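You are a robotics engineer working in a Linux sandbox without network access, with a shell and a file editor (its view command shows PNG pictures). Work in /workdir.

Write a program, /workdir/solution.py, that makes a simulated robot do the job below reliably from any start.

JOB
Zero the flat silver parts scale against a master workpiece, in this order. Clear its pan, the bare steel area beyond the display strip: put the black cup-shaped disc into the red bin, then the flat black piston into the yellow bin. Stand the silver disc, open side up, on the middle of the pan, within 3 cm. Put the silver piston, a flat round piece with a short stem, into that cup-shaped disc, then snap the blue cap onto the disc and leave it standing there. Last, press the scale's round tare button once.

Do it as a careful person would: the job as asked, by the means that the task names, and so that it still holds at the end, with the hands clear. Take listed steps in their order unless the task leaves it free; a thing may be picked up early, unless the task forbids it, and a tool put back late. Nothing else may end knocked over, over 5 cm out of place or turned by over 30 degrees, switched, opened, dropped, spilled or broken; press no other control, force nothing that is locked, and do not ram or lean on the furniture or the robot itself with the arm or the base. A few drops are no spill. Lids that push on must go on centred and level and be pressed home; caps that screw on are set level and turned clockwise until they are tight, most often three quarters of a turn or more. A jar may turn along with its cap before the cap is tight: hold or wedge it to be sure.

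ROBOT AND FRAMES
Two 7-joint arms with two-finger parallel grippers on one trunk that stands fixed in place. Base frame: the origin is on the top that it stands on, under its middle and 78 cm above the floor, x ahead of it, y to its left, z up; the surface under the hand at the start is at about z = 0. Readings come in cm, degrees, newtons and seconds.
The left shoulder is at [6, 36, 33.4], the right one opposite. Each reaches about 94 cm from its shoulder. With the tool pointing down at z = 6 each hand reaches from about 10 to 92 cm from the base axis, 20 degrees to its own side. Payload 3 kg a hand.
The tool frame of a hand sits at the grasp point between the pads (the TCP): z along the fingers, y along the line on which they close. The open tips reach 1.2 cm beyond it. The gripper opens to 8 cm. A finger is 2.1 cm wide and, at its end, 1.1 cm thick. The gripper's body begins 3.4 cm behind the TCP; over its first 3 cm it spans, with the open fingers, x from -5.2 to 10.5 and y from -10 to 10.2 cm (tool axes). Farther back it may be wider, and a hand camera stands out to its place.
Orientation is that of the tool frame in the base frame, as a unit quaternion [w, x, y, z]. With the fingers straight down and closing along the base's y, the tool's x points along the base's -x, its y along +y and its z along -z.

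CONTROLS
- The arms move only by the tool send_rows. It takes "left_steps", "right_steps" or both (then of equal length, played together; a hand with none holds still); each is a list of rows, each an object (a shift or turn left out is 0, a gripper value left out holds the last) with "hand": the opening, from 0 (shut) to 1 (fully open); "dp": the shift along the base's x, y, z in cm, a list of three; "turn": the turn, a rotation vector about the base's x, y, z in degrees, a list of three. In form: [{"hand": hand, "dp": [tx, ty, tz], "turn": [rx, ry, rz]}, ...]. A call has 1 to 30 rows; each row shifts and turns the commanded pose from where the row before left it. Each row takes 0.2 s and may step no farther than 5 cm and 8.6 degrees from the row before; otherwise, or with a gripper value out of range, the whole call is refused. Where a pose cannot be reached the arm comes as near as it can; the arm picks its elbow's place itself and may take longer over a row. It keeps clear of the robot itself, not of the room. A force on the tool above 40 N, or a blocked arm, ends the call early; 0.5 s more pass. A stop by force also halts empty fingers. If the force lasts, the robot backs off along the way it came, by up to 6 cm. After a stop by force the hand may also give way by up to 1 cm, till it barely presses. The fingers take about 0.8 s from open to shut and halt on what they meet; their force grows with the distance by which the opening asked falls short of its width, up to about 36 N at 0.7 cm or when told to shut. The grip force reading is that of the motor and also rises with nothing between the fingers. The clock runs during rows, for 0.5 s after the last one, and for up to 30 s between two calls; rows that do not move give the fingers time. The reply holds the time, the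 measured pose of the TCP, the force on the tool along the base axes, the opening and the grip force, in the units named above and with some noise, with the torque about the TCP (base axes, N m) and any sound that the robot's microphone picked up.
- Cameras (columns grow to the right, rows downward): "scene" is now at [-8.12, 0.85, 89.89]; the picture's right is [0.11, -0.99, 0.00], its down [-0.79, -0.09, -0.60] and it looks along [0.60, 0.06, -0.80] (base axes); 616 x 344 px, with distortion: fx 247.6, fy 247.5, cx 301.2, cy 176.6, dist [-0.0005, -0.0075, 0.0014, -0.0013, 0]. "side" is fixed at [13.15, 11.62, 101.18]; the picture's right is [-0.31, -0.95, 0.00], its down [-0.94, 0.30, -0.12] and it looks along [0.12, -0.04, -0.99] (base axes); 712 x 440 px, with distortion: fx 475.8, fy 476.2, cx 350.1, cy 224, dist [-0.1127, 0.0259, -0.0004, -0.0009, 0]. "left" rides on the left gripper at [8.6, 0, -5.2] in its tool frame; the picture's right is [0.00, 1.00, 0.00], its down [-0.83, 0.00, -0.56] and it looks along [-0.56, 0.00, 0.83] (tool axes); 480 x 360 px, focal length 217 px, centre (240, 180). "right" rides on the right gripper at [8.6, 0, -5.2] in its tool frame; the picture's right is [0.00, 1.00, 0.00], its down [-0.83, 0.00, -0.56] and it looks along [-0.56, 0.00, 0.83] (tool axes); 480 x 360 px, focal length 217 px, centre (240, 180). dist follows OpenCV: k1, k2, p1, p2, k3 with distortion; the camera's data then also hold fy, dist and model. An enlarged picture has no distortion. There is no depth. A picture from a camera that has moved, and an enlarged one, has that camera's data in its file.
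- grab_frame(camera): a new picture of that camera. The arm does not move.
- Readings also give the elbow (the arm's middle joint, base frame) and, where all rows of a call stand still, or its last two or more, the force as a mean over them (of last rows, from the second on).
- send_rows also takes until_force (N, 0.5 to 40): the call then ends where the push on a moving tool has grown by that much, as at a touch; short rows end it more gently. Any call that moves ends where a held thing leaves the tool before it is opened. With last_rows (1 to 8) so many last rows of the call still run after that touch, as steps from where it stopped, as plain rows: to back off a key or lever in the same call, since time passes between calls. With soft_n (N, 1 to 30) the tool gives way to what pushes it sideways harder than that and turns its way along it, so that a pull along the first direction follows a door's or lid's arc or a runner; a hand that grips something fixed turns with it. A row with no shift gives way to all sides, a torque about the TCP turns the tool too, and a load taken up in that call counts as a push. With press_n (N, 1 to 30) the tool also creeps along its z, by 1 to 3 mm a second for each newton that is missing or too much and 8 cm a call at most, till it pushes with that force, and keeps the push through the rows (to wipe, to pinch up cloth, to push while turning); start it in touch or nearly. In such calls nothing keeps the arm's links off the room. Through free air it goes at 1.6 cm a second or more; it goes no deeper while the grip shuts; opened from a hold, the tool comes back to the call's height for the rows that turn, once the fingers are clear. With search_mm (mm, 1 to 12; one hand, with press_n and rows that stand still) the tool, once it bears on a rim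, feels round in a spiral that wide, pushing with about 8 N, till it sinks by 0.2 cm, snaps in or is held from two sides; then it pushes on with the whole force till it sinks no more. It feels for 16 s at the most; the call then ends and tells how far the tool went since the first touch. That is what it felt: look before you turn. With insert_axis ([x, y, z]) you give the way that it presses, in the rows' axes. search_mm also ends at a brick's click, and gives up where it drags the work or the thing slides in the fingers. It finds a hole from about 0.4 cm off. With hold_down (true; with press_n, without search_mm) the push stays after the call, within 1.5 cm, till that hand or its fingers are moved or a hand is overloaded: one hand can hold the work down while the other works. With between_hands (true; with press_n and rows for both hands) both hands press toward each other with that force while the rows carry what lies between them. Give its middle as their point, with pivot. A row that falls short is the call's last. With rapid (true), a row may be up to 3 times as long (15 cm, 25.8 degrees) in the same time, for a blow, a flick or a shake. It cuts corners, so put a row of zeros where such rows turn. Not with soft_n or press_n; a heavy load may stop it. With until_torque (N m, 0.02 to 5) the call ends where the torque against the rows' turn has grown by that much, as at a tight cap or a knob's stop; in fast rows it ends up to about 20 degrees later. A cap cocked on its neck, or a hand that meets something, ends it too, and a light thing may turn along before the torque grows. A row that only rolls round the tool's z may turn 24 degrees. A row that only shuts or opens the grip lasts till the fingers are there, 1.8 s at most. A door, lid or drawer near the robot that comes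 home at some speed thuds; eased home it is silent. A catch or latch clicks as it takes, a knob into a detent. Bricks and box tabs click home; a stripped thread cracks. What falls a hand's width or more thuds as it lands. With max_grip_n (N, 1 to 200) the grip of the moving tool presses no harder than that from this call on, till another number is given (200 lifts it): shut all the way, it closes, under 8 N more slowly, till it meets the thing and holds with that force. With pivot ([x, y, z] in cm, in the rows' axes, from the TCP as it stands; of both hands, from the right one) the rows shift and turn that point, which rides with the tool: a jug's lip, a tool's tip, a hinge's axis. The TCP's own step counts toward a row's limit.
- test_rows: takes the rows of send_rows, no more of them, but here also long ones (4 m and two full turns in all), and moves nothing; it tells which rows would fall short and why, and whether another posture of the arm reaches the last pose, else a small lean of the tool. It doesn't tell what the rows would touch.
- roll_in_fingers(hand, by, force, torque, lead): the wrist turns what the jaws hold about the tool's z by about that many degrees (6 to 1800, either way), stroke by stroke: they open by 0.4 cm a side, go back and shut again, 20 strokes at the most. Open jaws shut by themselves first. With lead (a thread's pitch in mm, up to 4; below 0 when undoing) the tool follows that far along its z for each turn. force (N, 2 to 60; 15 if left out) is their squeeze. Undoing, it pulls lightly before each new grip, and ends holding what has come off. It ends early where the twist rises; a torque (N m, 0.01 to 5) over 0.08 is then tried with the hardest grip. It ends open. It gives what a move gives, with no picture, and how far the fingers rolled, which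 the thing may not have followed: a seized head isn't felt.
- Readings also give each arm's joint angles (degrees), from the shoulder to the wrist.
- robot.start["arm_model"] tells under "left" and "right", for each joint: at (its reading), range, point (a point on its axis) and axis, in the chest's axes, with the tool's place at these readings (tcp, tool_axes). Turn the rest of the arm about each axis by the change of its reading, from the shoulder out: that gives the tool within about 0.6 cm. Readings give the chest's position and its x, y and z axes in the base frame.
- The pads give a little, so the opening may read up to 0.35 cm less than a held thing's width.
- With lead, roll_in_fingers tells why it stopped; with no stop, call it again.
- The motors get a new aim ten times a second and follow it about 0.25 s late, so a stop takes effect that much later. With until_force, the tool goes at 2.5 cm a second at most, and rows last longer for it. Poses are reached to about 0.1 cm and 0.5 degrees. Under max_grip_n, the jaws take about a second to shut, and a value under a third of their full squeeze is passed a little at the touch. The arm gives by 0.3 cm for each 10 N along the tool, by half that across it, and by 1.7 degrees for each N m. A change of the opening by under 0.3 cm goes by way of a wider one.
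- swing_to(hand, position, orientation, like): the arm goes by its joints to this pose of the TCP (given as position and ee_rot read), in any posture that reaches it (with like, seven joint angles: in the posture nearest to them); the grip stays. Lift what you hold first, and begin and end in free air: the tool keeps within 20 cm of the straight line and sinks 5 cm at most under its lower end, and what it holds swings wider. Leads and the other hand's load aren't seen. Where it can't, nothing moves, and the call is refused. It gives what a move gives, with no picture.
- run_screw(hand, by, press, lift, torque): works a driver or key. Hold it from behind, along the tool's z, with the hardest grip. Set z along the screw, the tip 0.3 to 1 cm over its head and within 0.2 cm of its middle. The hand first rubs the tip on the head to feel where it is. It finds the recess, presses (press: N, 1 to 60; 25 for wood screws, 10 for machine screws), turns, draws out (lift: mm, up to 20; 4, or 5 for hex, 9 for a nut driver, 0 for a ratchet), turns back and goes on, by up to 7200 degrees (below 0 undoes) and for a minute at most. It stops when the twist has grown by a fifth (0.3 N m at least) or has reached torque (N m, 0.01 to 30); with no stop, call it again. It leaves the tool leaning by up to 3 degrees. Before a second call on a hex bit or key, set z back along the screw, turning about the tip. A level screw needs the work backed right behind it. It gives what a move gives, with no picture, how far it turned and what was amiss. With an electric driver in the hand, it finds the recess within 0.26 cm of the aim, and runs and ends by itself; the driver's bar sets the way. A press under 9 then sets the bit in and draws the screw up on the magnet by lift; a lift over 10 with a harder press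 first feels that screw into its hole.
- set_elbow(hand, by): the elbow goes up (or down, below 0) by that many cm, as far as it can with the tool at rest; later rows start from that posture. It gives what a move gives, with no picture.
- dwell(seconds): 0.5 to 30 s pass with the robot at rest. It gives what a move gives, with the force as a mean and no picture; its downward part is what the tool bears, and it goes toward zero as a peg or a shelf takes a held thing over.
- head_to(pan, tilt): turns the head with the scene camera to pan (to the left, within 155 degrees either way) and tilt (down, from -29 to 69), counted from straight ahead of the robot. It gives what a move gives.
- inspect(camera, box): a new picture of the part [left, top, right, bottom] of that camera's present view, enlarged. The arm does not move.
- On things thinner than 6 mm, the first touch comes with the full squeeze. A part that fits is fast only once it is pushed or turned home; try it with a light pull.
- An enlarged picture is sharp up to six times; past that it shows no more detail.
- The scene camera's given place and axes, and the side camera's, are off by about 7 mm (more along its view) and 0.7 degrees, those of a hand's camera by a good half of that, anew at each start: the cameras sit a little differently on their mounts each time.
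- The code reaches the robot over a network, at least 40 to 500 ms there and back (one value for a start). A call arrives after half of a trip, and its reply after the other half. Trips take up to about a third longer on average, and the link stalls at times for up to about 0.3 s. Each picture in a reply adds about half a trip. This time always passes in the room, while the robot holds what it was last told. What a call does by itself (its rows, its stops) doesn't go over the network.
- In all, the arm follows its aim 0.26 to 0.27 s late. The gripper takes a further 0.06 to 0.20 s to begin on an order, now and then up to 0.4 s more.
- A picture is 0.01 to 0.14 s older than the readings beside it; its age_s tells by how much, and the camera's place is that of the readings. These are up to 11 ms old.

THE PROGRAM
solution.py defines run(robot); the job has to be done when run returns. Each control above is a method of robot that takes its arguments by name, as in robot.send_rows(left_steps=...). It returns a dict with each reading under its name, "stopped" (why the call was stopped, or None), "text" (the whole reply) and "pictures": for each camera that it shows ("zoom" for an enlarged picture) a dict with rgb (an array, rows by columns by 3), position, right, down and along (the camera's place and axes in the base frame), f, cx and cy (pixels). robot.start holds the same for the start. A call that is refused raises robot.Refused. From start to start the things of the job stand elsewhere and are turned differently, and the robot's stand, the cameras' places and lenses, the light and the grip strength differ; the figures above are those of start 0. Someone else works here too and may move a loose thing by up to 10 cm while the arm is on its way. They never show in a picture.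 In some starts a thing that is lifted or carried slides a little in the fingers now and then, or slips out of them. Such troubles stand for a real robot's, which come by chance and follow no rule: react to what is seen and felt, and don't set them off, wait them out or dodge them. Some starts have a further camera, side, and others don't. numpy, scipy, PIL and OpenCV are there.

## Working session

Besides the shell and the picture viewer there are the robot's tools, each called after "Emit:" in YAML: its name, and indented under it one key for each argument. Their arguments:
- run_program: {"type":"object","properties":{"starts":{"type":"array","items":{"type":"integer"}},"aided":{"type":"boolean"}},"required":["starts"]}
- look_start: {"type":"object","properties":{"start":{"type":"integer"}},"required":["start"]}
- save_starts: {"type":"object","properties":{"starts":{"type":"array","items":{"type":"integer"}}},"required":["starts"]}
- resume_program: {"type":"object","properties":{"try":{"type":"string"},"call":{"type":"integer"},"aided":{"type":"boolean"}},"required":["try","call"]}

Start 0 reads:
clock: 0.0
left_position: [47.79, 47.2, 34.07]
left_ee_rot: [0.0, 0.0, 1.0, 0.0]
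left_wrist_force: [-0.3, 0.0, -1.1]
left_moment: [-0.01, -0.01, -0.01]
left_grip_width: 7.99
left_grasp_force: 0.0
left_joint angles: [-16.0, -20.3, 0.9, 138.8, 0.3, 61.4, -15.3]
left_elbow: [3.19, 35.21, 65.83]
right_position: [61.03, -2.26, 27.26]
right_ee_rot: [0.0, 0.0, 1.0, 0.0]
right_wrist_force: [0.3, -0.8, 0.0]
right_moment: [-0.02, -0.03, -0.03]
right_grip_width: 7.98
right_grasp_force: 0.1
right_joint angles: [28.2, 19.8, 3.7, 100.7, -1.5, 59.5, 32.4]
right_elbow: [21.81, -26.62, 60.44]
chest position: [-0.0, -0.0, 33.4]
chest axes: [[1.0, 0.0, 0.0], [0.0, 1.0, 0.0], [0.0, 0.0, 1.0]]
head pan, tilt: [6.2, 52.9]
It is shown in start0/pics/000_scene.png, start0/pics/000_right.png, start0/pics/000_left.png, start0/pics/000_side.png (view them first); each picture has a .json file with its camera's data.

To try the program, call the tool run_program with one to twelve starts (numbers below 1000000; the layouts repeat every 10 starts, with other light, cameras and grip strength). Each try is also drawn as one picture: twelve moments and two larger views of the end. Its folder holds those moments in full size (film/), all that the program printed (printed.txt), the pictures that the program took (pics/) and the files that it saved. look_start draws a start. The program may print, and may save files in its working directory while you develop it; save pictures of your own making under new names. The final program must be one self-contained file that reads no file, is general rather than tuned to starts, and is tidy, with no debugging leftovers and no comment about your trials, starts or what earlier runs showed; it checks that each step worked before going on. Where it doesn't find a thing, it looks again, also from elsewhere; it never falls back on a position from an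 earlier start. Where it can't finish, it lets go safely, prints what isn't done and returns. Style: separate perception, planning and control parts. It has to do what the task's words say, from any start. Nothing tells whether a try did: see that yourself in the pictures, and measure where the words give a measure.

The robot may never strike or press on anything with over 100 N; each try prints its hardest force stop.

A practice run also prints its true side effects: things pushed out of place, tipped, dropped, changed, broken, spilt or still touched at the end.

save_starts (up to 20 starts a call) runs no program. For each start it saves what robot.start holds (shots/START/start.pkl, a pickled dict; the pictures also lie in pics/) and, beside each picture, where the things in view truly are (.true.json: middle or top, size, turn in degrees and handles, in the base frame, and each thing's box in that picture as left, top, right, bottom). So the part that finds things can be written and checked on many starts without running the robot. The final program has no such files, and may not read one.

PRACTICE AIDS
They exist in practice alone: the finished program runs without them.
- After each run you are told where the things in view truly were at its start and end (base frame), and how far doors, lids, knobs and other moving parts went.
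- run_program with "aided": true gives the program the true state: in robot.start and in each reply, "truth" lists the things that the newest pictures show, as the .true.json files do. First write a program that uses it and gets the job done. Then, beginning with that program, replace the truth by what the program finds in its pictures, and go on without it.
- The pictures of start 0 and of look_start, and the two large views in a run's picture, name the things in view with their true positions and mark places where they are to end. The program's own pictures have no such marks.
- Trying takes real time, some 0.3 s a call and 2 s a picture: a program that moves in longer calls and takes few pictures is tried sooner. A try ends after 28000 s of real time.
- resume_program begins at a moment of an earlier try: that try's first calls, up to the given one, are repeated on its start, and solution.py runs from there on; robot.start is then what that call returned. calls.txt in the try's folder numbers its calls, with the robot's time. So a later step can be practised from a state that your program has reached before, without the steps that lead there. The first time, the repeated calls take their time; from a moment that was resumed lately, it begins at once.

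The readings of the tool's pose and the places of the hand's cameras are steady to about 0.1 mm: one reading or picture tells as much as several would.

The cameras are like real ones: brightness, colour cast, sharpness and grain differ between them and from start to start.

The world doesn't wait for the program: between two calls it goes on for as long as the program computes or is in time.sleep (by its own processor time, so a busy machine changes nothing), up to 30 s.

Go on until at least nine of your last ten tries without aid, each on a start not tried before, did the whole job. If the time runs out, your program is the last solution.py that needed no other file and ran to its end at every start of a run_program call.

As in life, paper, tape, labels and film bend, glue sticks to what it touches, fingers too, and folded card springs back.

```bash
cd /workdir; ls -laR . | head -50; for f in start0/pics/*.json; do echo $f; cat $f; echo; done; nproc; free -g; python3 -c "import cv2, scipy, numpy; print(cv2.__version__, scipy.__version__, numpy.__version__)"; python3 --version; pip list 2>/dev/null
```

```text
.:
total 16
drwxr-xr-x  4 agent agent 4096 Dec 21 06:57 .
drwxr-xr-x 22 root  root  4096 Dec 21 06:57 ..
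drwxr-xr-x  2 agent agent 4096 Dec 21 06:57 pics
drwxr-xr-x  3 agent agent 4096 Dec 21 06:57 start0

./pics:
total 8
drwxr-xr-x 2 agent agent 4096 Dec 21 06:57 .
drwxr-xr-x 4 agent agent 4096 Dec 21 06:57 ..

./start0:
total 12
drwxr-xr-x 3 agent agent 4096 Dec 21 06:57 .
drwxr-xr-x 4 agent agent 4096 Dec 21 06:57 ..
drwxr-xr-x 2 agent agent 4096 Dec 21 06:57 pics

./start0/pics:
total 1152
drwxr-xr-x 2 agent agent   4096 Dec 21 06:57 .
drwxr-xr-x 3 agent agent   4096 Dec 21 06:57 ..
-rw-r--r-- 1 agent agent    191 Jan  1  1970 000_left.json
-rw-r--r-- 1 agent agent 239399 Jan  1  1970 000_left.png
-rw-r--r-- 1 agent agent    192 Jan  1  1970 000_right.json
-rw-r--r-- 1 agent agent 230264 Jan  1  1970 000_right.png
-rw-r--r-- 1 agent agent    273 Jan  1  1970 000_scene.json
-rw-r--r-- 1 agent agent 281696 Jan  1  1970 000_scene.png
-rw-r--r-- 1 agent agent    277 Jan  1  1970 000_side.json
-rw-r--r-- 1 agent agent 393258 Jan  1  1970 000_side.png
start0/pics/000_left.json
{"position": [39.21, 47.22, 39.33], "right": [-0.001, 1.0, -0.0005], "down": [0.8263, 0.001, 0.5633], "along": [0.5633, 0.0002, -0.8263], "f": 217.0, "cx": 240.0, "cy": 180.0, "age_s": 0.025}
start0/pics/000_right.json
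{"position": [52.45, -2.27, 32.4], "right": [-0.0007, 1.0, -0.0007], "down": [0.8262, 0.001, 0.5633], "along": [0.5633, -0.0001, -0.8262], "f": 217.0, "cx": 240.0, "cy": 180.0, "age_s": 0.029}
start0/pics/000_scene.json
{"position": [-8.12, 0.85, 89.89], "right": [0.1075, -0.9942, 0.0], "down": [-0.7926, -0.0857, -0.6036], "along": [0.6001, 0.0649, -0.7972], "f": 247.6, "cx": 301.2, "cy": 176.6, "fy": 247.5, "dist": [-0.0005, -0.0075, 0.0014, -0.0013, 0], "model": "radial", "age_s": 0.04}
start0/pics/000_side.json
{"position": [13.15, 11.62, 101.18], "right": [-0.3071, -0.9517, 0.0], "down": [-0.9447, 0.3048, -0.1211], "along": [0.1153, -0.0372, -0.9926], "f": 475.8, "cx": 350.1, "cy": 224.0, "fy": 476.2, "dist": [-0.1127, 0.0259, -0.0004, -0.0009, 0], "model": "radial", "age_s": 0.044}
2
               total        used        free      shared  buff/cache   available
Mem:               3           0           3           0           0           3
Swap:              0           0           0
4.12.0 1.16.1 2.3.5
Python 3.13.15
```

View /workdir/start0/pics/000_scene.png

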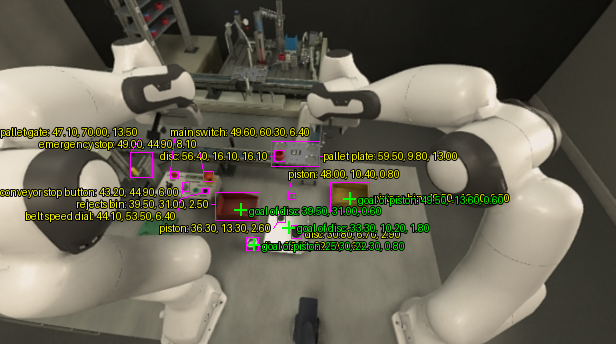

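View /workdir/start0/pics/000_right.png

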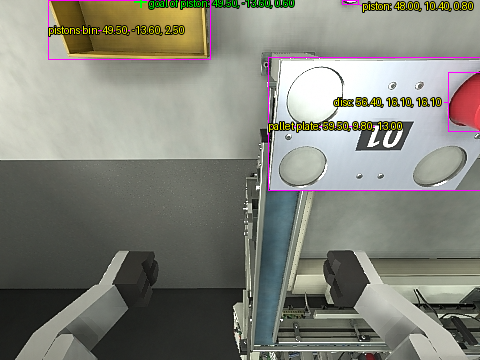

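View /workdir/start0/pics/000_left.png

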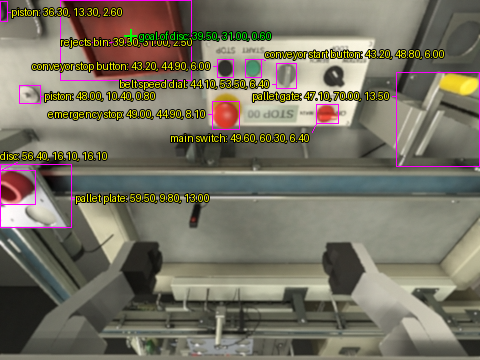

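View /workdir/start0/pics/000_side.png

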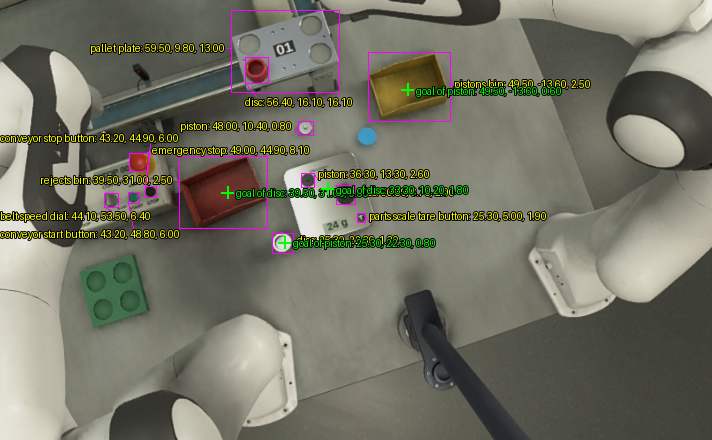

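Emit:
save_starts:
  starts: [0,1,2,3,4,5,6,7,8,9,10,11,12,13,14,15,16,17,18,19]

```text
shots/0: start.pkl, pics/000_scene.true.json, pics/000_right.true.json, pics/000_left.true.json, pics/000_side.true.json
shots/1: start.pkl, pics/000_scene.true.json, pics/000_right.true.json, pics/000_left.true.json, pics/000_side.true.json
shots/2: start.pkl, pics/000_scene.true.json, pics/000_right.true.json, pics/000_left.true.json, pics/000_side.true.json
shots/3: start.pkl, pics/000_scene.true.json, pics/000_right.true.json, pics/000_left.true.json, pics/000_side.true.json
shots/4: start.pkl, pics/000_scene.true.json, pics/000_right.true.json, pics/000_left.true.json, pics/000_side.true.json
shots/5: start.pkl, pics/000_scene.true.json, pics/000_right.true.json, pics/000_left.true.json, pics/000_side.true.json
shots/6: start.pkl, pics/000_scene.true.json, pics/000_right.true.json, pics/000_left.true.json, pics/000_side.true.json
shots/7: start.pkl, pics/000_scene.true.json, pics/000_right.true.json, pics/000_left.true.json, pics/000_side.true.json
shots/8: start.pkl, pics/000_scene.true.json, pics/000_right.true.json, pics/000_left.true.json, pics/000_side.true.json
shots/9: start.pkl, pics/000_scene.true.json, pics/000_right.true.json, pics/000_left.true.json, pics/000_side.true.json
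shots/10: start.pkl, pics/000_scene.true.json, pics/000_right.true.json, pics/000_left.true.json, pics/000_side.true.json
shots/11: start.pkl, pics/000_scene.true.json, pics/000_right.true.json, pics/000_left.true.json, pics/000_side.true.json
shots/12: start.pkl, pics/000_scene.true.json, pics/000_right.true.json, pics/000_left.true.json, pics/000_side.true.json
shots/13: start.pkl, pics/000_scene.true.json, pics/000_right.true.json, pics/000_left.true.json, pics/000_side.true.json
shots/14: start.pkl, pics/000_scene.true.json, pics/000_right.true.json, pics/000_left.true.json, pics/000_side.true.json
shots/15: start.pkl, pics/000_scene.true.json, pics/000_right.true.json, pics/000_left.true.json, pics/000_side.true.json
shots/16: start.pkl, pics/000_scene.true.json, pics/000_right.true.json, pics/000_left.true.json, pics/000_side.true.json
shots/17: start.pkl, pics/000_scene.true.json, pics/000_right.true.json, pics/000_left.true.json, pics/000_side.true.json
shots/18: start.pkl, pics/000_scene.true.json, pics/000_right.true.json, pics/000_left.true.json, pics/000_side.true.json
shots/19: start.pkl, pics/000_scene.true.json, pics/000_right.true.json, pics/000_left.true.json, pics/000_side.true.json
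```

```bash
cd /workdir; ls shots/0 shots/0/pics; cat shots/0/pics/000_side.true.json; echo; python3 -c "
import pickle
d=pickle.load(open('shots/0/start.pkl','rb'))
for k,v in d.items():
    if k=='pictures':
        for c,p in v.items(): print(c,{a:(b if a!='rgb' else b.shape) for a,b in p.items()})
    else: print(k,v)
"
```

```text
shots/0:
pics
start.pkl

shots/0/pics:
000_left.json
000_left.png
000_left.true.json
000_right.json
000_right.png
000_right.true.json
000_scene.json
000_scene.png
000_scene.true.json
000_side.json
000_side.png
000_side.true.json
{"time_s": 0.0, "things": [{"name": "disc", "centre": [30.8, 6.7, 2.9], "size": [4.0, 4.0, 2.1], "yaw": -151.0, "tilt": 0, "foot_top_z": [1.8, 3.9], "box": [336, 185, 355, 204]}, {"name": "rejects bin", "centre": [39.5, 31.0, 2.5], "size": [15.0, 10.0, 5.0], "yaw": -84.0, "tilt": 0, "foot_top_z": [0.0, 5.0], "box": [179, 156, 267, 228]}, {"name": "piston", "centre": [36.3, 13.3, 2.6], "size": [2.9, 2.9, 1.6], "yaw": -117.0, "tilt": 0, "foot_top_z": [1.8, 3.4], "box": [301, 173, 314, 187]}, {"name": "pistons bin", "centre": [49.5, -13.6, 2.5], "size": [15.0, 10.0, 5.0], "yaw": 88.0, "tilt": 0, "foot_top_z": [0.0, 5.0], "box": [368, 52, 450, 121]}, {"name": "disc", "centre": [25.3, 22.3, 1.3], "size": [4.0, 4.0, 2.5], "yaw": 169.0, "tilt": 0, "foot_top_z": [0.0, 2.5], "box": [272, 233, 293, 253]}, {"name": "parts scale pan", "top": [33.3, 10.2, 1.8], "size": [13.6, 9.0], "yaw": -90.0}, {"name": "piston", "centre": [48.0, 10.4, 0.8], "size": [2.9, 2.9, 1.6], "yaw": -123.0, "tilt": 0, "foot_top_z": [0.0, 1.6], "box": [298, 121, 313, 135]}, {"name": "parts scale tare button", "centre": [25.3, 5.0, 1.9], "handles": [[25.3, 5.0, 2.1]], "moves": "slides", "axis": [0.0, 0.0, -1.0], "now": -0.0, "shut_open": [0.0, 0.2], "box":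 [357, 213, 365, 222]}, {"name": "pallet plate", "centre": [59.5, 9.8, 13.0], "size": [11.5, 18.5, 4.4], "yaw": 0.0, "tilt": 0, "foot_top_z": [10.8, 15.2], "box": [231, 10, 339, 92]}, {"name": "disc", "centre": [56.4, 16.1, 16.1], "size": [4.0, 4.0, 2.5], "yaw": 0.0, "tilt": 0, "foot_top_z": [14.9, 17.4], "box": [245, 57, 268, 83]}, {"name": "emergency stop", "centre": [49.0, 44.9, 8.1], "handles": [[49.0, 44.9, 8.6]], "moves": "slides", "axis": [0.0, 0.0, -1.0], "now": 0.0, "shut_open": [0.0, 0.8], "box": [129, 153, 148, 171]}, {"name": "conveyor start button", "centre": [43.2, 48.8, 6.0], "handles": [[43.2, 48.8, 6.3]], "moves": "slides", "axis": [0.0, 0.0, -1.0], "now": -0.0, "shut_open": [0.0, 0.4], "box": [128, 192, 139, 203]}, {"name": "conveyor stop button", "centre": [43.2, 44.9, 6.0], "handles": [[43.2, 44.9, 6.3]], "moves": "slides", "axis": [0.0, 0.0, -1.0], "now": -0.0, "shut_open": [0.0, 0.4], "box": [145, 186, 156, 197]}, {"name": "belt speed dial", "centre": [44.1, 53.5, 6.4], "handles": [[44.1, 53.5, 6.9]], "moves": "turns", "axis": [0.0, 0.0, -1.0], "pivot": [44.1, 53.5, 5.5], "now": 0.0, "shut_open": [-45.0, 45.0], "box": [104, 193, 118, 207]}, {"name": "main switch", "centre": [49.6, 60.3, 6.4], "handles": [[49.6, 60.3, 6.9]], "moves": "turns", "axis": [0.0, 0.0, -1.0], "pivot": [49.6, 60.3, 5.5], "now": 90.0, "shut_open": [0.0, 90.0]}, {"name": "pallet gate", "centre": [47.1, 70.0, 13.5], "handles": [[43.6, 70.0, 15.4]], "moves": "slides", "axis": [1.0, 0.0, 0.0], "now": 0.0, "shut_open": [0.0, 2.4]}]}
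stopped None
text clock: 0.0
left_position: [47.79, 47.2, 34.07]
left_ee_rot: [0.0, 0.0, 1.0, 0.0]
left_wrist_force: [-0.3, 0.0, -1.1]
left_moment: [-0.01, -0.01, -0.01]
left_grip_width: 7.99
left_grasp_force: 0.0
left_joint angles: [-16.0, -20.3, 0.9, 138.8, 0.3, 61.4, -15.3]
left_elbow: [3.19, 35.21, 65.83]
right_position: [61.03, -2.26, 27.26]
right_ee_rot: [0.0, 0.0, 1.0, 0.0]
right_wrist_force: [0.3, -0.8, 0.0]
right_moment: [-0.02, -0.03, -0.03]
right_grip_width: 7.98
right_grasp_force: 0.1
right_joint angles: [28.2, 19.8, 3.7, 100.7, -1.5, 59.5, 32.4]
right_elbow: [21.81, -26.62, 60.44]
chest position: [-0.0, -0.0, 33.4]
chest axes: [[1.0, 0.0, 0.0], [0.0, 1.0, 0.0], [0.0, 0.0, 1.0]]
head pan, tilt: [6.2, 52.9]
clock 0.0
left_position [47.79, 47.2, 34.07]
left_ee_rot [0.0, 0.0, 1.0, 0.0]
left_wrist_force [-0.3, 0.0, -1.1]
left_moment [-0.01, -0.01, -0.01]
left_grip_width 7.99
left_grasp_force 0.0
left_joint angles [-16.0, -20.3, 0.9, 138.8, 0.3, 61.4, -15.3]
left_elbow [3.19, 35.21, 65.83]
right_position [61.03, -2.26, 27.26]
right_ee_rot [0.0, 0.0, 1.0, 0.0]
right_wrist_force [0.3, -0.8, 0.0]
right_moment [-0.02, -0.03, -0.03]
right_grip_width 7.98
right_grasp_force 0.1
right_joint angles [28.2, 19.8, 3.7, 100.7, -1.5, 59.5, 32.4]
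right_elbow [21.81, -26.62, 60.44]
chest position [-0.0, -0.0, 33.4]
chest axes [[1.0, 0.0, 0.0], [0.0, 1.0, 0.0], [0.0, 0.0, 1.0]]
head pan, tilt [6.2, 52.9]
scene {'position': array([-8.12,  0.85, 89.89]), 'right': array([ 0.1075, -0.9942,  0.    ]), 'down': array([-0.7926, -0.0857, -0.6036]), 'along': array([ 0.6001,  0.0649, -0.7972]), 'f': 247.6, 'cx': 301.2, 'cy': 176.6, 'fy': 247.5, 'dist': array([-0.0005, -0.0075,  0.0014, -0.0013,  0.    ]), 'model': 'radial', 'age_s': 0.04, 'rgb': (344, 616, 3)}
right {'position': array([52.45, -2.27, 32.4 ]), 'right': array([-7.e-04,  1.e+00, -7.e-04]), 'down': array([0.8262, 0.001 , 0.5633]), 'along': array([ 5.633e-01, -1.000e-04, -8.262e-01]), 'f': 217.0, 'cx': 240.0, 'cy': 180.0, 'age_s': 0.029, 'rgb': (360, 480, 3)}
left {'position': array([39.21, 47.22, 39.33]), 'right': array([-1.e-03,  1.e+00, -5.e-04]), 'down': array([0.8263, 0.001 , 0.5633]), 'along': array([ 5.633e-01,  2.000e-04, -8.263e-01]), 'f': 217.0, 'cx': 240.0, 'cy': 180.0, 'age_s': 0.025, 'rgb': (360, 480, 3)}
side {'position': array([ 13.15,  11.62, 101.18]), 'right': array([-0.3071, -0.9517,  0.    ]), 'down': array([-0.9447,  0.3048, -0.1211]), 'along': array([ 0.1153, -0.0372, -0.9926]), 'f': 475.8, 'cx': 350.1, 'cy': 224.0, 'fy': 476.2, 'dist': array([-0.1127,  0.0259, -0.0004, -0.0009,  0.    ]), 'model': 'radial', 'age_s': 0.044, 'rgb': (440, 712, 3)}
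arm_model {'left': {'at': [-15.96, -20.27, 0.87, 138.84, 0.34, 61.42, -15.3], 'range': [[-164.0, 164.0], [-99.0, 99.0], [-164.0, 164.0], [6.0, 174.0], [-164.0, 164.0], [-33.0, 179.0], [-209.0, 119.0]], 'point': [[6.0, 36.0, 0.0], [6.0, 36.0, 0.0], [-4.52, 32.99, 29.65], [2.95, 35.0, 32.5], [39.3, 44.89, 21.38], [39.3, 44.89, 21.38], [47.78, 47.22, 10.68]], 'axis': [[0.0, 0.0, -1.0], [-0.2749, 0.9615, 0.0], [0.333, 0.0952, -0.9381], [-0.2612, 0.9653, 0.0052], [-0.847, -0.2318, 0.4784], [-0.264, 0.9645, 0.0], [-0.0001, 0.0, 1.0]], 'slides': [False, False, False, False, False, False, False], 'tcp': [47.78, 47.22, 0.68], 'tool_axes': [[-1.0, 0.0, 0.0], [0.0, 1.0, 0.0], [0.0001, 0.0, -1.0]]}, 'right': {'at': [28.2, 19.82, 3.71, 100.71, -1.46, 59.52, 32.44], 'range': [[-164.0, 164.0], [-99.0, 99.0], [-164.0, 164.0], [6.0, 174.0], [-164.0, 164.0], [-33.0, 179.0], [-209.0, 119.0]], 'point': [[6.0, -36.0, 0.0], [6.0, -36.0, 0.0], [15.44, -30.94, 29.73], [22.02, -26.8, 26.94], [53.59, -6.99, 14.57], [53.59, -6.99, 14.57], [61.02, -2.27, 3.87]], 'axis': [[0.0, 0.0, 1.0], [-0.4726, 0.8813, 0.0], [0.2988, 0.1603, 0.9407], [-0.5253, 0.8506, 0.022], [0.7273, 0.4623, -0.5073], [-0.5364, 0.844, 0.0], [0.0, 0.0, -1.0]], 'slides': [False, False, False, False, False, False, False], 'tcp': [61.02, -2.27, -6.13], 'tool_axes': [[-1.0, 0.0, 0.0], [0.0, 1.0, 0.0], [0.0, 0.0, -1.0]]}}
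```

```bash
cd /workdir; mkdir -p dev; cat > dev/summ.py <<'E'
import pickle, json, glob, sys
for s in range(20):
    d=pickle.load(open(f'shots/{s}/start.pkl','rb'))
    th={}
    for f in glob.glob(f'shots/{s}/pics/*.true.json'):
        for t in json.load(open(f))['things']:
            key=(t['name'],tuple(t.get('centre',t.get('top'))))
            th[key]=t
    print('==',s,list(d['pictures']),d['left_position'],d['right_position'],d['head pan, tilt'],d['chest position'], d['pictures']['scene']['position'], d['pictures']['scene']['f'])
    if s<11:
      for k in sorted(th):
        t=th[k]
        if any(w in k[0] for w in ['conveyor','belt','main sw','gate']): continue
        print('   ',k,t.get('size'),t.get('yaw'),t.get('tilt'))
E
python3 dev/summ.py
python3 -c "
from PIL import Image
for cam,(w,h) in dict(scene=(616,344),side=(712,440)).items():
  im=Image.new('RGB',(w*3,h*4))
  for s in range(12):
    i=Image.open(f'shots/{s}/pics/000_{cam}.png'); print(i.size); im.paste(i,((s%3)*w,(s//3)*h))
  im.save(f'dev/all_{cam}.png')
"
```

```text
== 0 ['scene', 'right', 'left', 'side'] [47.79, 47.2, 34.07] [61.03, -2.26, 27.26] [6.2, 52.9] [-0.0, -0.0, 33.4] [-8.12  0.85 89.89] 247.6
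    ('disc', (25.3, 22.3, 1.3)) [4.0, 4.0, 2.5] 169.0 0
    ('disc', (30.8, 6.7, 2.9)) [4.0, 4.0, 2.1] -151.0 0
    ('disc', (56.4, 16.1, 16.1)) [4.0, 4.0, 2.5] 0.0 0
    ('emergency stop', (49.0, 44.9, 8.1)) None None None
    ('pallet plate', (59.5, 9.8, 13.0)) [11.5, 18.5, 4.4] 0.0 0
    ('parts scale pan', (33.3, 10.2, 1.8)) [13.6, 9.0] -90.0 None
    ('parts scale tare button', (25.3, 5.0, 1.9)) None None None
    ('piston', (36.3, 13.3, 2.6)) [2.9, 2.9, 1.6] -117.0 0
    ('piston', (48.0, 10.4, 0.8)) [2.9, 2.9, 1.6] -123.0 0
    ('pistons bin', (49.5, -13.6, 2.5)) [15.0, 10.0, 5.0] 88.0 0
    ('rejects bin', (39.5, 31.0, 2.5)) [15.0, 10.0, 5.0] -84.0 0
== 1 ['scene', 'right', 'left', 'side'] [50.82, 26.44, 32.6] [51.15, -17.87, 26.22] [5.6, 68.8] [-0.03, -0.03, 33.39] [-10.14   0.57  87.96] 272.2
    ('cap', (37.0, -12.5, 0.4)) [4.0, 4.0, 0.8] 0.0 0
    ('disc', (24.5, 16.5, 1.3)) [4.0, 4.0, 2.5] -167.0 0
    ('disc', (26.0, -6.3, 2.9)) [4.0, 4.0, 2.1] 133.0 0
    ('disc', (51.4, 16.1, 16.1)) [4.0, 4.0, 2.5] 0.0 0
    ('emergency stop', (44.0, 44.9, 8.1)) None None None
    ('pallet plate', (54.5, 9.8, 13.0)) [11.5, 18.5, 4.4] 0.0 0
    ('parts scale', (26.5, -0.5, 0.9)) [16.0, 17.0, 1.8] -90.0 0
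    ('parts scale pan', (28.3, -0.5, 1.8)) [13.6, 9.0] -90.0 None
    ('parts scale tare button', (20.3, -5.7, 1.9)) None None None
    ('piston', (30.8, 4.4, 2.6)) [2.9, 2.9, 1.6] 67.0 0
    ('piston', (39.4, 4.1, 0.8)) [2.9, 2.9, 1.6] -43.0 0
    ('pistons bin', (35.9, -24.0, 2.5)) [15.0, 10.0, 5.0] -4.0 0
    ('rejects bin', (30.3, 30.7, 2.5)) [15.0, 10.0, 5.0] 11.0 0
== 2 ['scene', 'right', 'left', 'side'] [53.67, 21.75, 32.29] [55.69, -23.67, 31.82] [15.6, 68.5] [0.02, 0.02, 33.4] [-10.29   1.6   87.99] 288.4
    ('cap', (32.0, -16.8, 0.4)) [4.0, 4.0, 0.8] 0.0 0
    ('disc', (15.5, 9.5, 1.3)) [4.0, 4.0, 2.5] 166.0 0
    ('disc', (26.4, -9.1, 2.9)) [4.0, 4.0, 2.1] 82.0 0
    ('disc', (46.4, 11.1, 16.1)) [4.0, 4.0, 2.5] 0.0 0
    ('emergency stop', (39.0, 39.9, 8.1)) None None None
    ('pallet plate', (49.5, 4.8, 13.0)) [11.5, 18.5, 4.4] 0.0 0
    ('parts scale pan', (23.3, -4.8, 1.8)) [13.6, 9.0] -90.0 None
    ('parts scale tare button', (15.3, -10.0, 1.9)) None None None
    ('piston', (24.3, -2.6, 2.6)) [2.9, 2.9, 1.6] -93.0 0
    ('piston', (35.5, -1.4, 0.8)) [2.9, 2.9, 1.6] -10.0 0
    ('pistons bin', (39.5, -29.2, 2.5)) [15.0, 10.0, 5.0] 172.0 0
    ('rejects bin', (28.5, 18.9, 2.5)) [15.0, 10.0, 5.0] -75.0 0
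== 3 ['scene', 'right', 'left', 'side'] [50.13, 44.75, 29.46] [63.99, -11.5, 31.89] [-3.6, 68.7] [0.01, -0.0, 33.4] [-10.12  -0.37  87.96] 295.8
    ('destination switch', (34.3, 60.3, 6.4)) None None None
    ('disc', (17.5, 17.0, 1.3)) [4.0, 4.0, 2.5] 0.0 0
    ('disc', (25.1, 2.6, 2.9)) [4.0, 4.0, 2.1] -81.0 0
    ('disc', (46.4, 16.1, 16.1)) [4.0, 4.0, 2.5] 0.0 0
    ('emergency stop', (39.0, 44.9, 8.1)) None None None
    ('pallet plate', (49.5, 9.8, 13.0)) [11.5, 18.5, 4.4] 0.0 0
    ('parts scale pan', (20.8, 6.1, 1.8)) [13.6, 9.0] -90.0 None
    ('parts scale tare button', (12.8, 0.9, 1.9)) None None None
    ('piston', (23.5, 10.1, 2.6)) [2.9, 2.9, 1.6] 99.0 0
    ('piston', (36.9, 4.2, 0.8)) [2.9, 2.9, 1.6] -70.0 0
    ('pistons bin', (40.6, -28.5, 2.5)) [15.0, 10.0, 5.0] 78.0 0
    ('rejects bin', (26.4, 27.0, 2.5)) [15.0, 10.0, 5.0] -171.0 0
== 4 ['scene', 'right', 'left', 'side'] [47.31, 35.9, 31.02] [58.14, -11.78, 34.57] [-20.1, 61.0] [-0.01, 0.01, 33.4] [-9.48 -2.39 88.83] 239.1
    ('destination switch', (34.3, 55.3, 6.4)) None None None
    ('disc', (16.5, 18.2, 1.3)) [4.0, 4.0, 2.5] -55.0 0
    ('disc', (21.8, 0.5, 2.9)) [4.0, 4.0, 2.1] -160.0 0
    ('disc', (46.4, 11.1, 16.1)) [4.0, 4.0, 2.5] 0.0 0
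    ('emergency stop', (39.0, 39.9, 8.1)) None None None
    ('pallet plate', (49.5, 4.8, 13.0)) [11.5, 18.5, 4.4] 0.0 0
    ('parts scale pan', (23.3, 5.5, 1.8)) [13.6, 9.0] -90.0 None
    ('parts scale tare button', (15.3, 0.3, 1.9)) None None None
    ('piston', (18.1, 7.2, 2.6)) [2.9, 2.9, 1.6] 32.0 0
    ('piston', (35.9, 7.1, 0.8)) [2.9, 2.9, 1.6] -166.0 0
    ('pistons bin', (38.4, -29.0, 2.5)) [15.0, 10.0, 5.0] -23.0 0
    ('rejects bin', (32.3, 23.0, 2.5)) [15.0, 10.0, 5.0] -165.0 0
== 5 ['scene', 'right', 'left', 'side'] [49.13, 21.5, 32.56] [54.61, -27.83, 32.24] [5.0, 61.9] [0.01, 0.01, 33.41] [-9.2   0.59 88.71] 277.6
    ('cap', (37.0, -14.9, 0.4)) [4.0, 4.0, 0.8] 0.0 0
    ('disc', (13.9, 10.1, 1.3)) [4.0, 4.0, 2.5] 53.0 0
    ('disc', (31.8, -8.2, 2.9)) [4.0, 4.0, 2.1] 38.0 0
    ('disc', (51.4, 11.1, 16.1)) [4.0, 4.0, 2.5] 0.0 0
    ('emergency stop', (44.0, 39.9, 8.1)) None None None
    ('pallet plate', (54.5, 4.8, 13.0)) [11.5, 18.5, 4.4] 0.0 0
    ('parts scale pan', (28.3, -2.8, 1.8)) [13.6, 9.0] -90.0 None
    ('parts scale tare button', (20.3, -8.0, 1.9)) None None None
    ('piston', (26.2, 0.4, 2.6)) [2.9, 2.9, 1.6] -75.0 0
    ('piston', (39.3, 8.5, 0.8)) [2.9, 2.9, 1.6] 19.0 0
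    ('pistons bin', (37.3, -34.8, 2.5)) [15.0, 10.0, 5.0] -7.0 0
    ('rejects bin', (29.0, 24.2, 2.5)) [15.0, 10.0, 5.0] -152.0 0
== 6 ['scene', 'right', 'left', 'side'] [49.48, 36.88, 29.91] [66.97, -14.64, 35.19] [-3.3, 64.8] [-0.0, 0.0, 33.4] [-9.57 -0.36 88.39] 292.7
    ('destination switch', (34.3, 60.3, 6.4)) None None None
    ('disc', (19.7, 17.7, 1.3)) [4.0, 4.0, 2.5] -88.0 0
    ('disc', (26.9, 1.2, 2.9)) [4.0, 4.0, 2.1] -35.0 0
    ('disc', (46.4, 16.1, 16.1)) [4.0, 4.0, 2.5] 0.0 0
    ('emergency stop', (39.0, 44.9, 8.1)) None None None
    ('pallet plate', (49.5, 9.8, 13.0)) [11.5, 18.5, 4.4] 0.0 0
    ('parts scale pan', (31.8, 6.1, 1.8)) [13.6, 9.0] -90.0 None
    ('parts scale tare button', (23.8, 0.9, 1.9)) None None None
    ('piston', (35.4, 6.0, 2.6)) [2.9, 2.9, 1.6] 106.0 0
    ('piston', (40.5, 10.0, 0.8)) [2.9, 2.9, 1.6] 0.0 0
    ('pistons bin', (41.5, -18.4, 2.5)) [15.0, 10.0, 5.0] 107.0 0
    ('rejects bin', (38.2, 29.2, 2.5)) [15.0, 10.0, 5.0] -23.0 0
== 7 ['scene', 'right', 'left', 'side'] [55.71, 36.44, 29.79] [57.21, -17.37, 36.95] [18.6, 58.3] [-0.0, -0.0, 33.4] [-9.09  2.32 89.16] 298.9
    ('destination switch', (44.3, 55.3, 6.4)) None None None
    ('disc', (34.9, 14.4, 1.3)) [4.0, 4.0, 2.5] 76.0 0
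    ('disc', (40.8, 1.3, 2.9)) [4.0, 4.0, 2.1] -11.0 0
    ('disc', (56.4, 11.1, 16.1)) [4.0, 4.0, 2.5] 0.0 0
    ('emergency stop', (49.0, 39.9, 8.1)) None None None
    ('pallet plate', (59.5, 4.8, 13.0)) [11.5, 18.5, 4.4] 0.0 0
    ('parts scale pan', (36.7, 1.1, 1.8)) [13.6, 9.0] -90.0 None
    ('parts scale tare button', (28.7, -4.1, 1.9)) None None None
    ('piston', (37.0, 6.8, 2.6)) [2.9, 2.9, 1.6] -168.0 0
    ('piston', (47.3, 9.6, 0.8)) [2.9, 2.9, 1.6] 2.0 0
    ('pistons bin', (47.9, -24.4, 2.5)) [15.0, 10.0, 5.0] 166.0 0
    ('rejects bin', (38.3, 28.0, 2.5)) [15.0, 10.0, 5.0] 21.0 0
== 8 ['scene', 'right', 'left', 'side'] [57.63, 12.31, 26.36] [47.55, -36.84, 28.89] [7.2, 68.8] [0.0, -0.0, 33.4] [-10.16   0.73  87.96] 277.5
    ('cap', (32.0, -20.0, 0.4)) [4.0, 4.0, 0.8] 0.0 0
    ('disc', (14.9, 6.4, 1.3)) [4.0, 4.0, 2.5] 97.0 0
    ('disc', (22.1, -13.1, 2.9)) [4.0, 4.0, 2.1] 97.0 0
    ('disc', (46.4, 11.1, 16.1)) [4.0, 4.0, 2.5] 0.0 0
    ('emergency stop', (39.0, 39.9, 8.1)) None None None
    ('pallet plate', (49.5, 4.8, 13.0)) [11.5, 18.5, 4.4] 0.0 0
    ('parts scale pan', (23.3, -7.9, 1.8)) [13.6, 9.0] -90.0 None
    ('parts scale tare button', (15.3, -13.1, 1.9)) None None None
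    ('piston', (23.3, -4.4, 2.6)) [2.9, 2.9, 1.6] 0.0 0
    ('piston', (39.8, 0.6, 0.8)) [2.9, 2.9, 1.6] 28.0 0
    ('pistons bin', (27.2, -35.9, 2.5)) [15.0, 10.0, 5.0] -140.0 0
    ('rejects bin', (23.7, 18.7, 2.5)) [15.0, 10.0, 5.0] -157.0 0
== 9 ['scene', 'right', 'left', 'side'] [51.87, 19.97, 35.7] [59.45, -36.88, 30.71] [-18.2, 62.8] [-0.0, -0.01, 33.39] [-9.63 -2.09 88.61] 287.2
    ('cap', (37.0, -19.9, 0.4)) [4.0, 4.0, 0.8] 0.0 0
    ('disc', (29.2, 9.7, 1.3)) [4.0, 4.0, 2.5] -141.0 0
    ('disc', (30.7, -10.6, 2.9)) [4.0, 4.0, 2.1] 72.0 0
    ('disc', (51.4, 6.1, 16.1)) [4.0, 4.0, 2.5] 0.0 0
    ('emergency stop', (44.0, 34.9, 8.1)) None None None
    ('pallet plate', (54.5, -0.2, 13.0)) [11.5, 18.5, 4.4] 0.0 0
    ('parts scale pan', (28.3, -7.9, 1.8)) [13.6, 9.0] -90.0 None
    ('parts scale tare button', (20.3, -13.1, 1.9)) None None None
    ('piston', (29.7, -3.0, 2.6)) [2.9, 2.9, 1.6] 47.0 0
    ('piston', (44.6, 0.3, 0.8)) [2.9, 2.9, 1.6] -21.0 0
    ('pistons bin', (37.8, -38.9, 2.5)) [15.0, 10.0, 5.0] -180.0 0
    ('rejects bin', (32.4, 23.5, 2.5)) [15.0, 10.0, 5.0] 101.0 0
== 10 ['scene', 'right', 'left', 'side'] [43.89, 32.92, 32.78] [53.32, -1.86, 30.7] [-6.3, 56.6] [-0.01, -0.03, 33.4] [-8.56 -0.83 89.38] 271.7
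    ('cap', (42.0, -1.8, 0.4)) [4.0, 4.0, 0.8] 0.0 0
    ('destination switch', (44.3, 60.3, 6.4)) None None None
    ('disc', (25.3, 22.3, 1.3)) [4.0, 4.0, 2.5] 169.0 0
    ('disc', (30.8, 6.7, 2.9)) [4.0, 4.0, 2.1] -151.0 0
    ('disc', (56.4, 16.1, 16.1)) [4.0, 4.0, 2.5] 0.0 0
    ('emergency stop', (49.0, 44.9, 8.1)) None None None
    ('pallet plate', (59.5, 9.8, 13.0)) [11.5, 18.5, 4.4] 0.0 0
    ('parts scale pan', (33.3, 10.2, 1.8)) [13.6, 9.0] -90.0 None
    ('parts scale tare button', (25.3, 5.0, 1.9)) None None None
    ('piston', (36.3, 13.3, 2.6)) [2.9, 2.9, 1.6] -117.0 0
    ('piston', (48.0, 10.4, 0.8)) [2.9, 2.9, 1.6] -123.0 0
    ('pistons bin', (49.5, -13.6, 2.5)) [15.0, 10.0, 5.0] 88.0 0
    ('rejects bin', (39.5, 31.0, 2.5)) [15.0, 10.0, 5.0] -84.0 0
== 11 ['scene', 'right', 'left', 'side'] [51.76, 34.83, 27.53] [63.99, -11.74, 30.34] [18.9, 59.5] [0.0, 0.01, 33.39] [-9.25  2.32 89.01] 229.6
== 12 ['scene', 'right', 'left', 'side'] [64.43, 19.0, 26.43] [55.83, -37.74, 29.76] [-18.8, 68.8] [-0.0, 0.0, 33.4] [-10.42  -1.9   87.96] 255.2
== 13 ['scene', 'right', 'left', 'side'] [45.72, 33.43, 31.06] [54.0, -11.75, 30.93] [13.2, 62.9] [-0.01, -0.01, 33.4] [-9.48  1.54 88.61] 291.5
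== 14 ['scene', 'right', 'left', 'side'] [50.17, 33.11, 35.03] [53.81, -6.4, 35.4] [-9.1, 68.8] [0.02, 0.0, 33.41] [-10.19  -0.93  87.96] 289.0
== 15 ['scene', 'right', 'left', 'side'] [55.38, 23.82, 36.53] [50.55, -19.4, 30.55] [-10.2, 64.1] [-0.01, 0.01, 33.41] [-9.56 -1.16 88.46] 255.5
== 16 ['scene', 'right', 'left', 'side'] [47.08, 36.96, 36.1] [58.49, -14.91, 26.17] [-12.4, 66.6] [-0.02, -0.01, 33.41] [-9.94 -1.33 88.19] 253.9
== 17 ['scene', 'right', 'left', 'side'] [48.09, 28.67, 31.08] [57.99, -10.74, 27.65] [2.7, 52.3] [0.01, 0.0, 33.4] [-8.03  0.38 89.97] 230.2
== 18 ['scene', 'right', 'left', 'side'] [55.79, 4.87, 36.43] [55.41, -41.16, 26.27] [-13.2, 60.6] [0.01, 0.0, 33.41] [-9.18 -1.59 88.88] 292.8
== 19 ['scene', 'right', 'left', 'side'] [61.28, 11.5, 36.33] [53.51, -24.92, 27.4] [-1.0, 53.5] [-0.01, 0.01, 33.4] [-8.15 -0.13 89.79] 267.7
(616, 344)
(616, 344)
(616, 344)
(616, 344)
(616, 344)
(616, 344)
(616, 344)
(616, 344)
(616, 344)
(616, 344)
(616, 344)
(616, 344)
(712, 440)
(712, 440)
(712, 440)
(712, 440)
(712, 440)
(712, 440)
(712, 440)
(712, 440)
(712, 440)
(712, 440)
(712, 440)
(712, 440)
```

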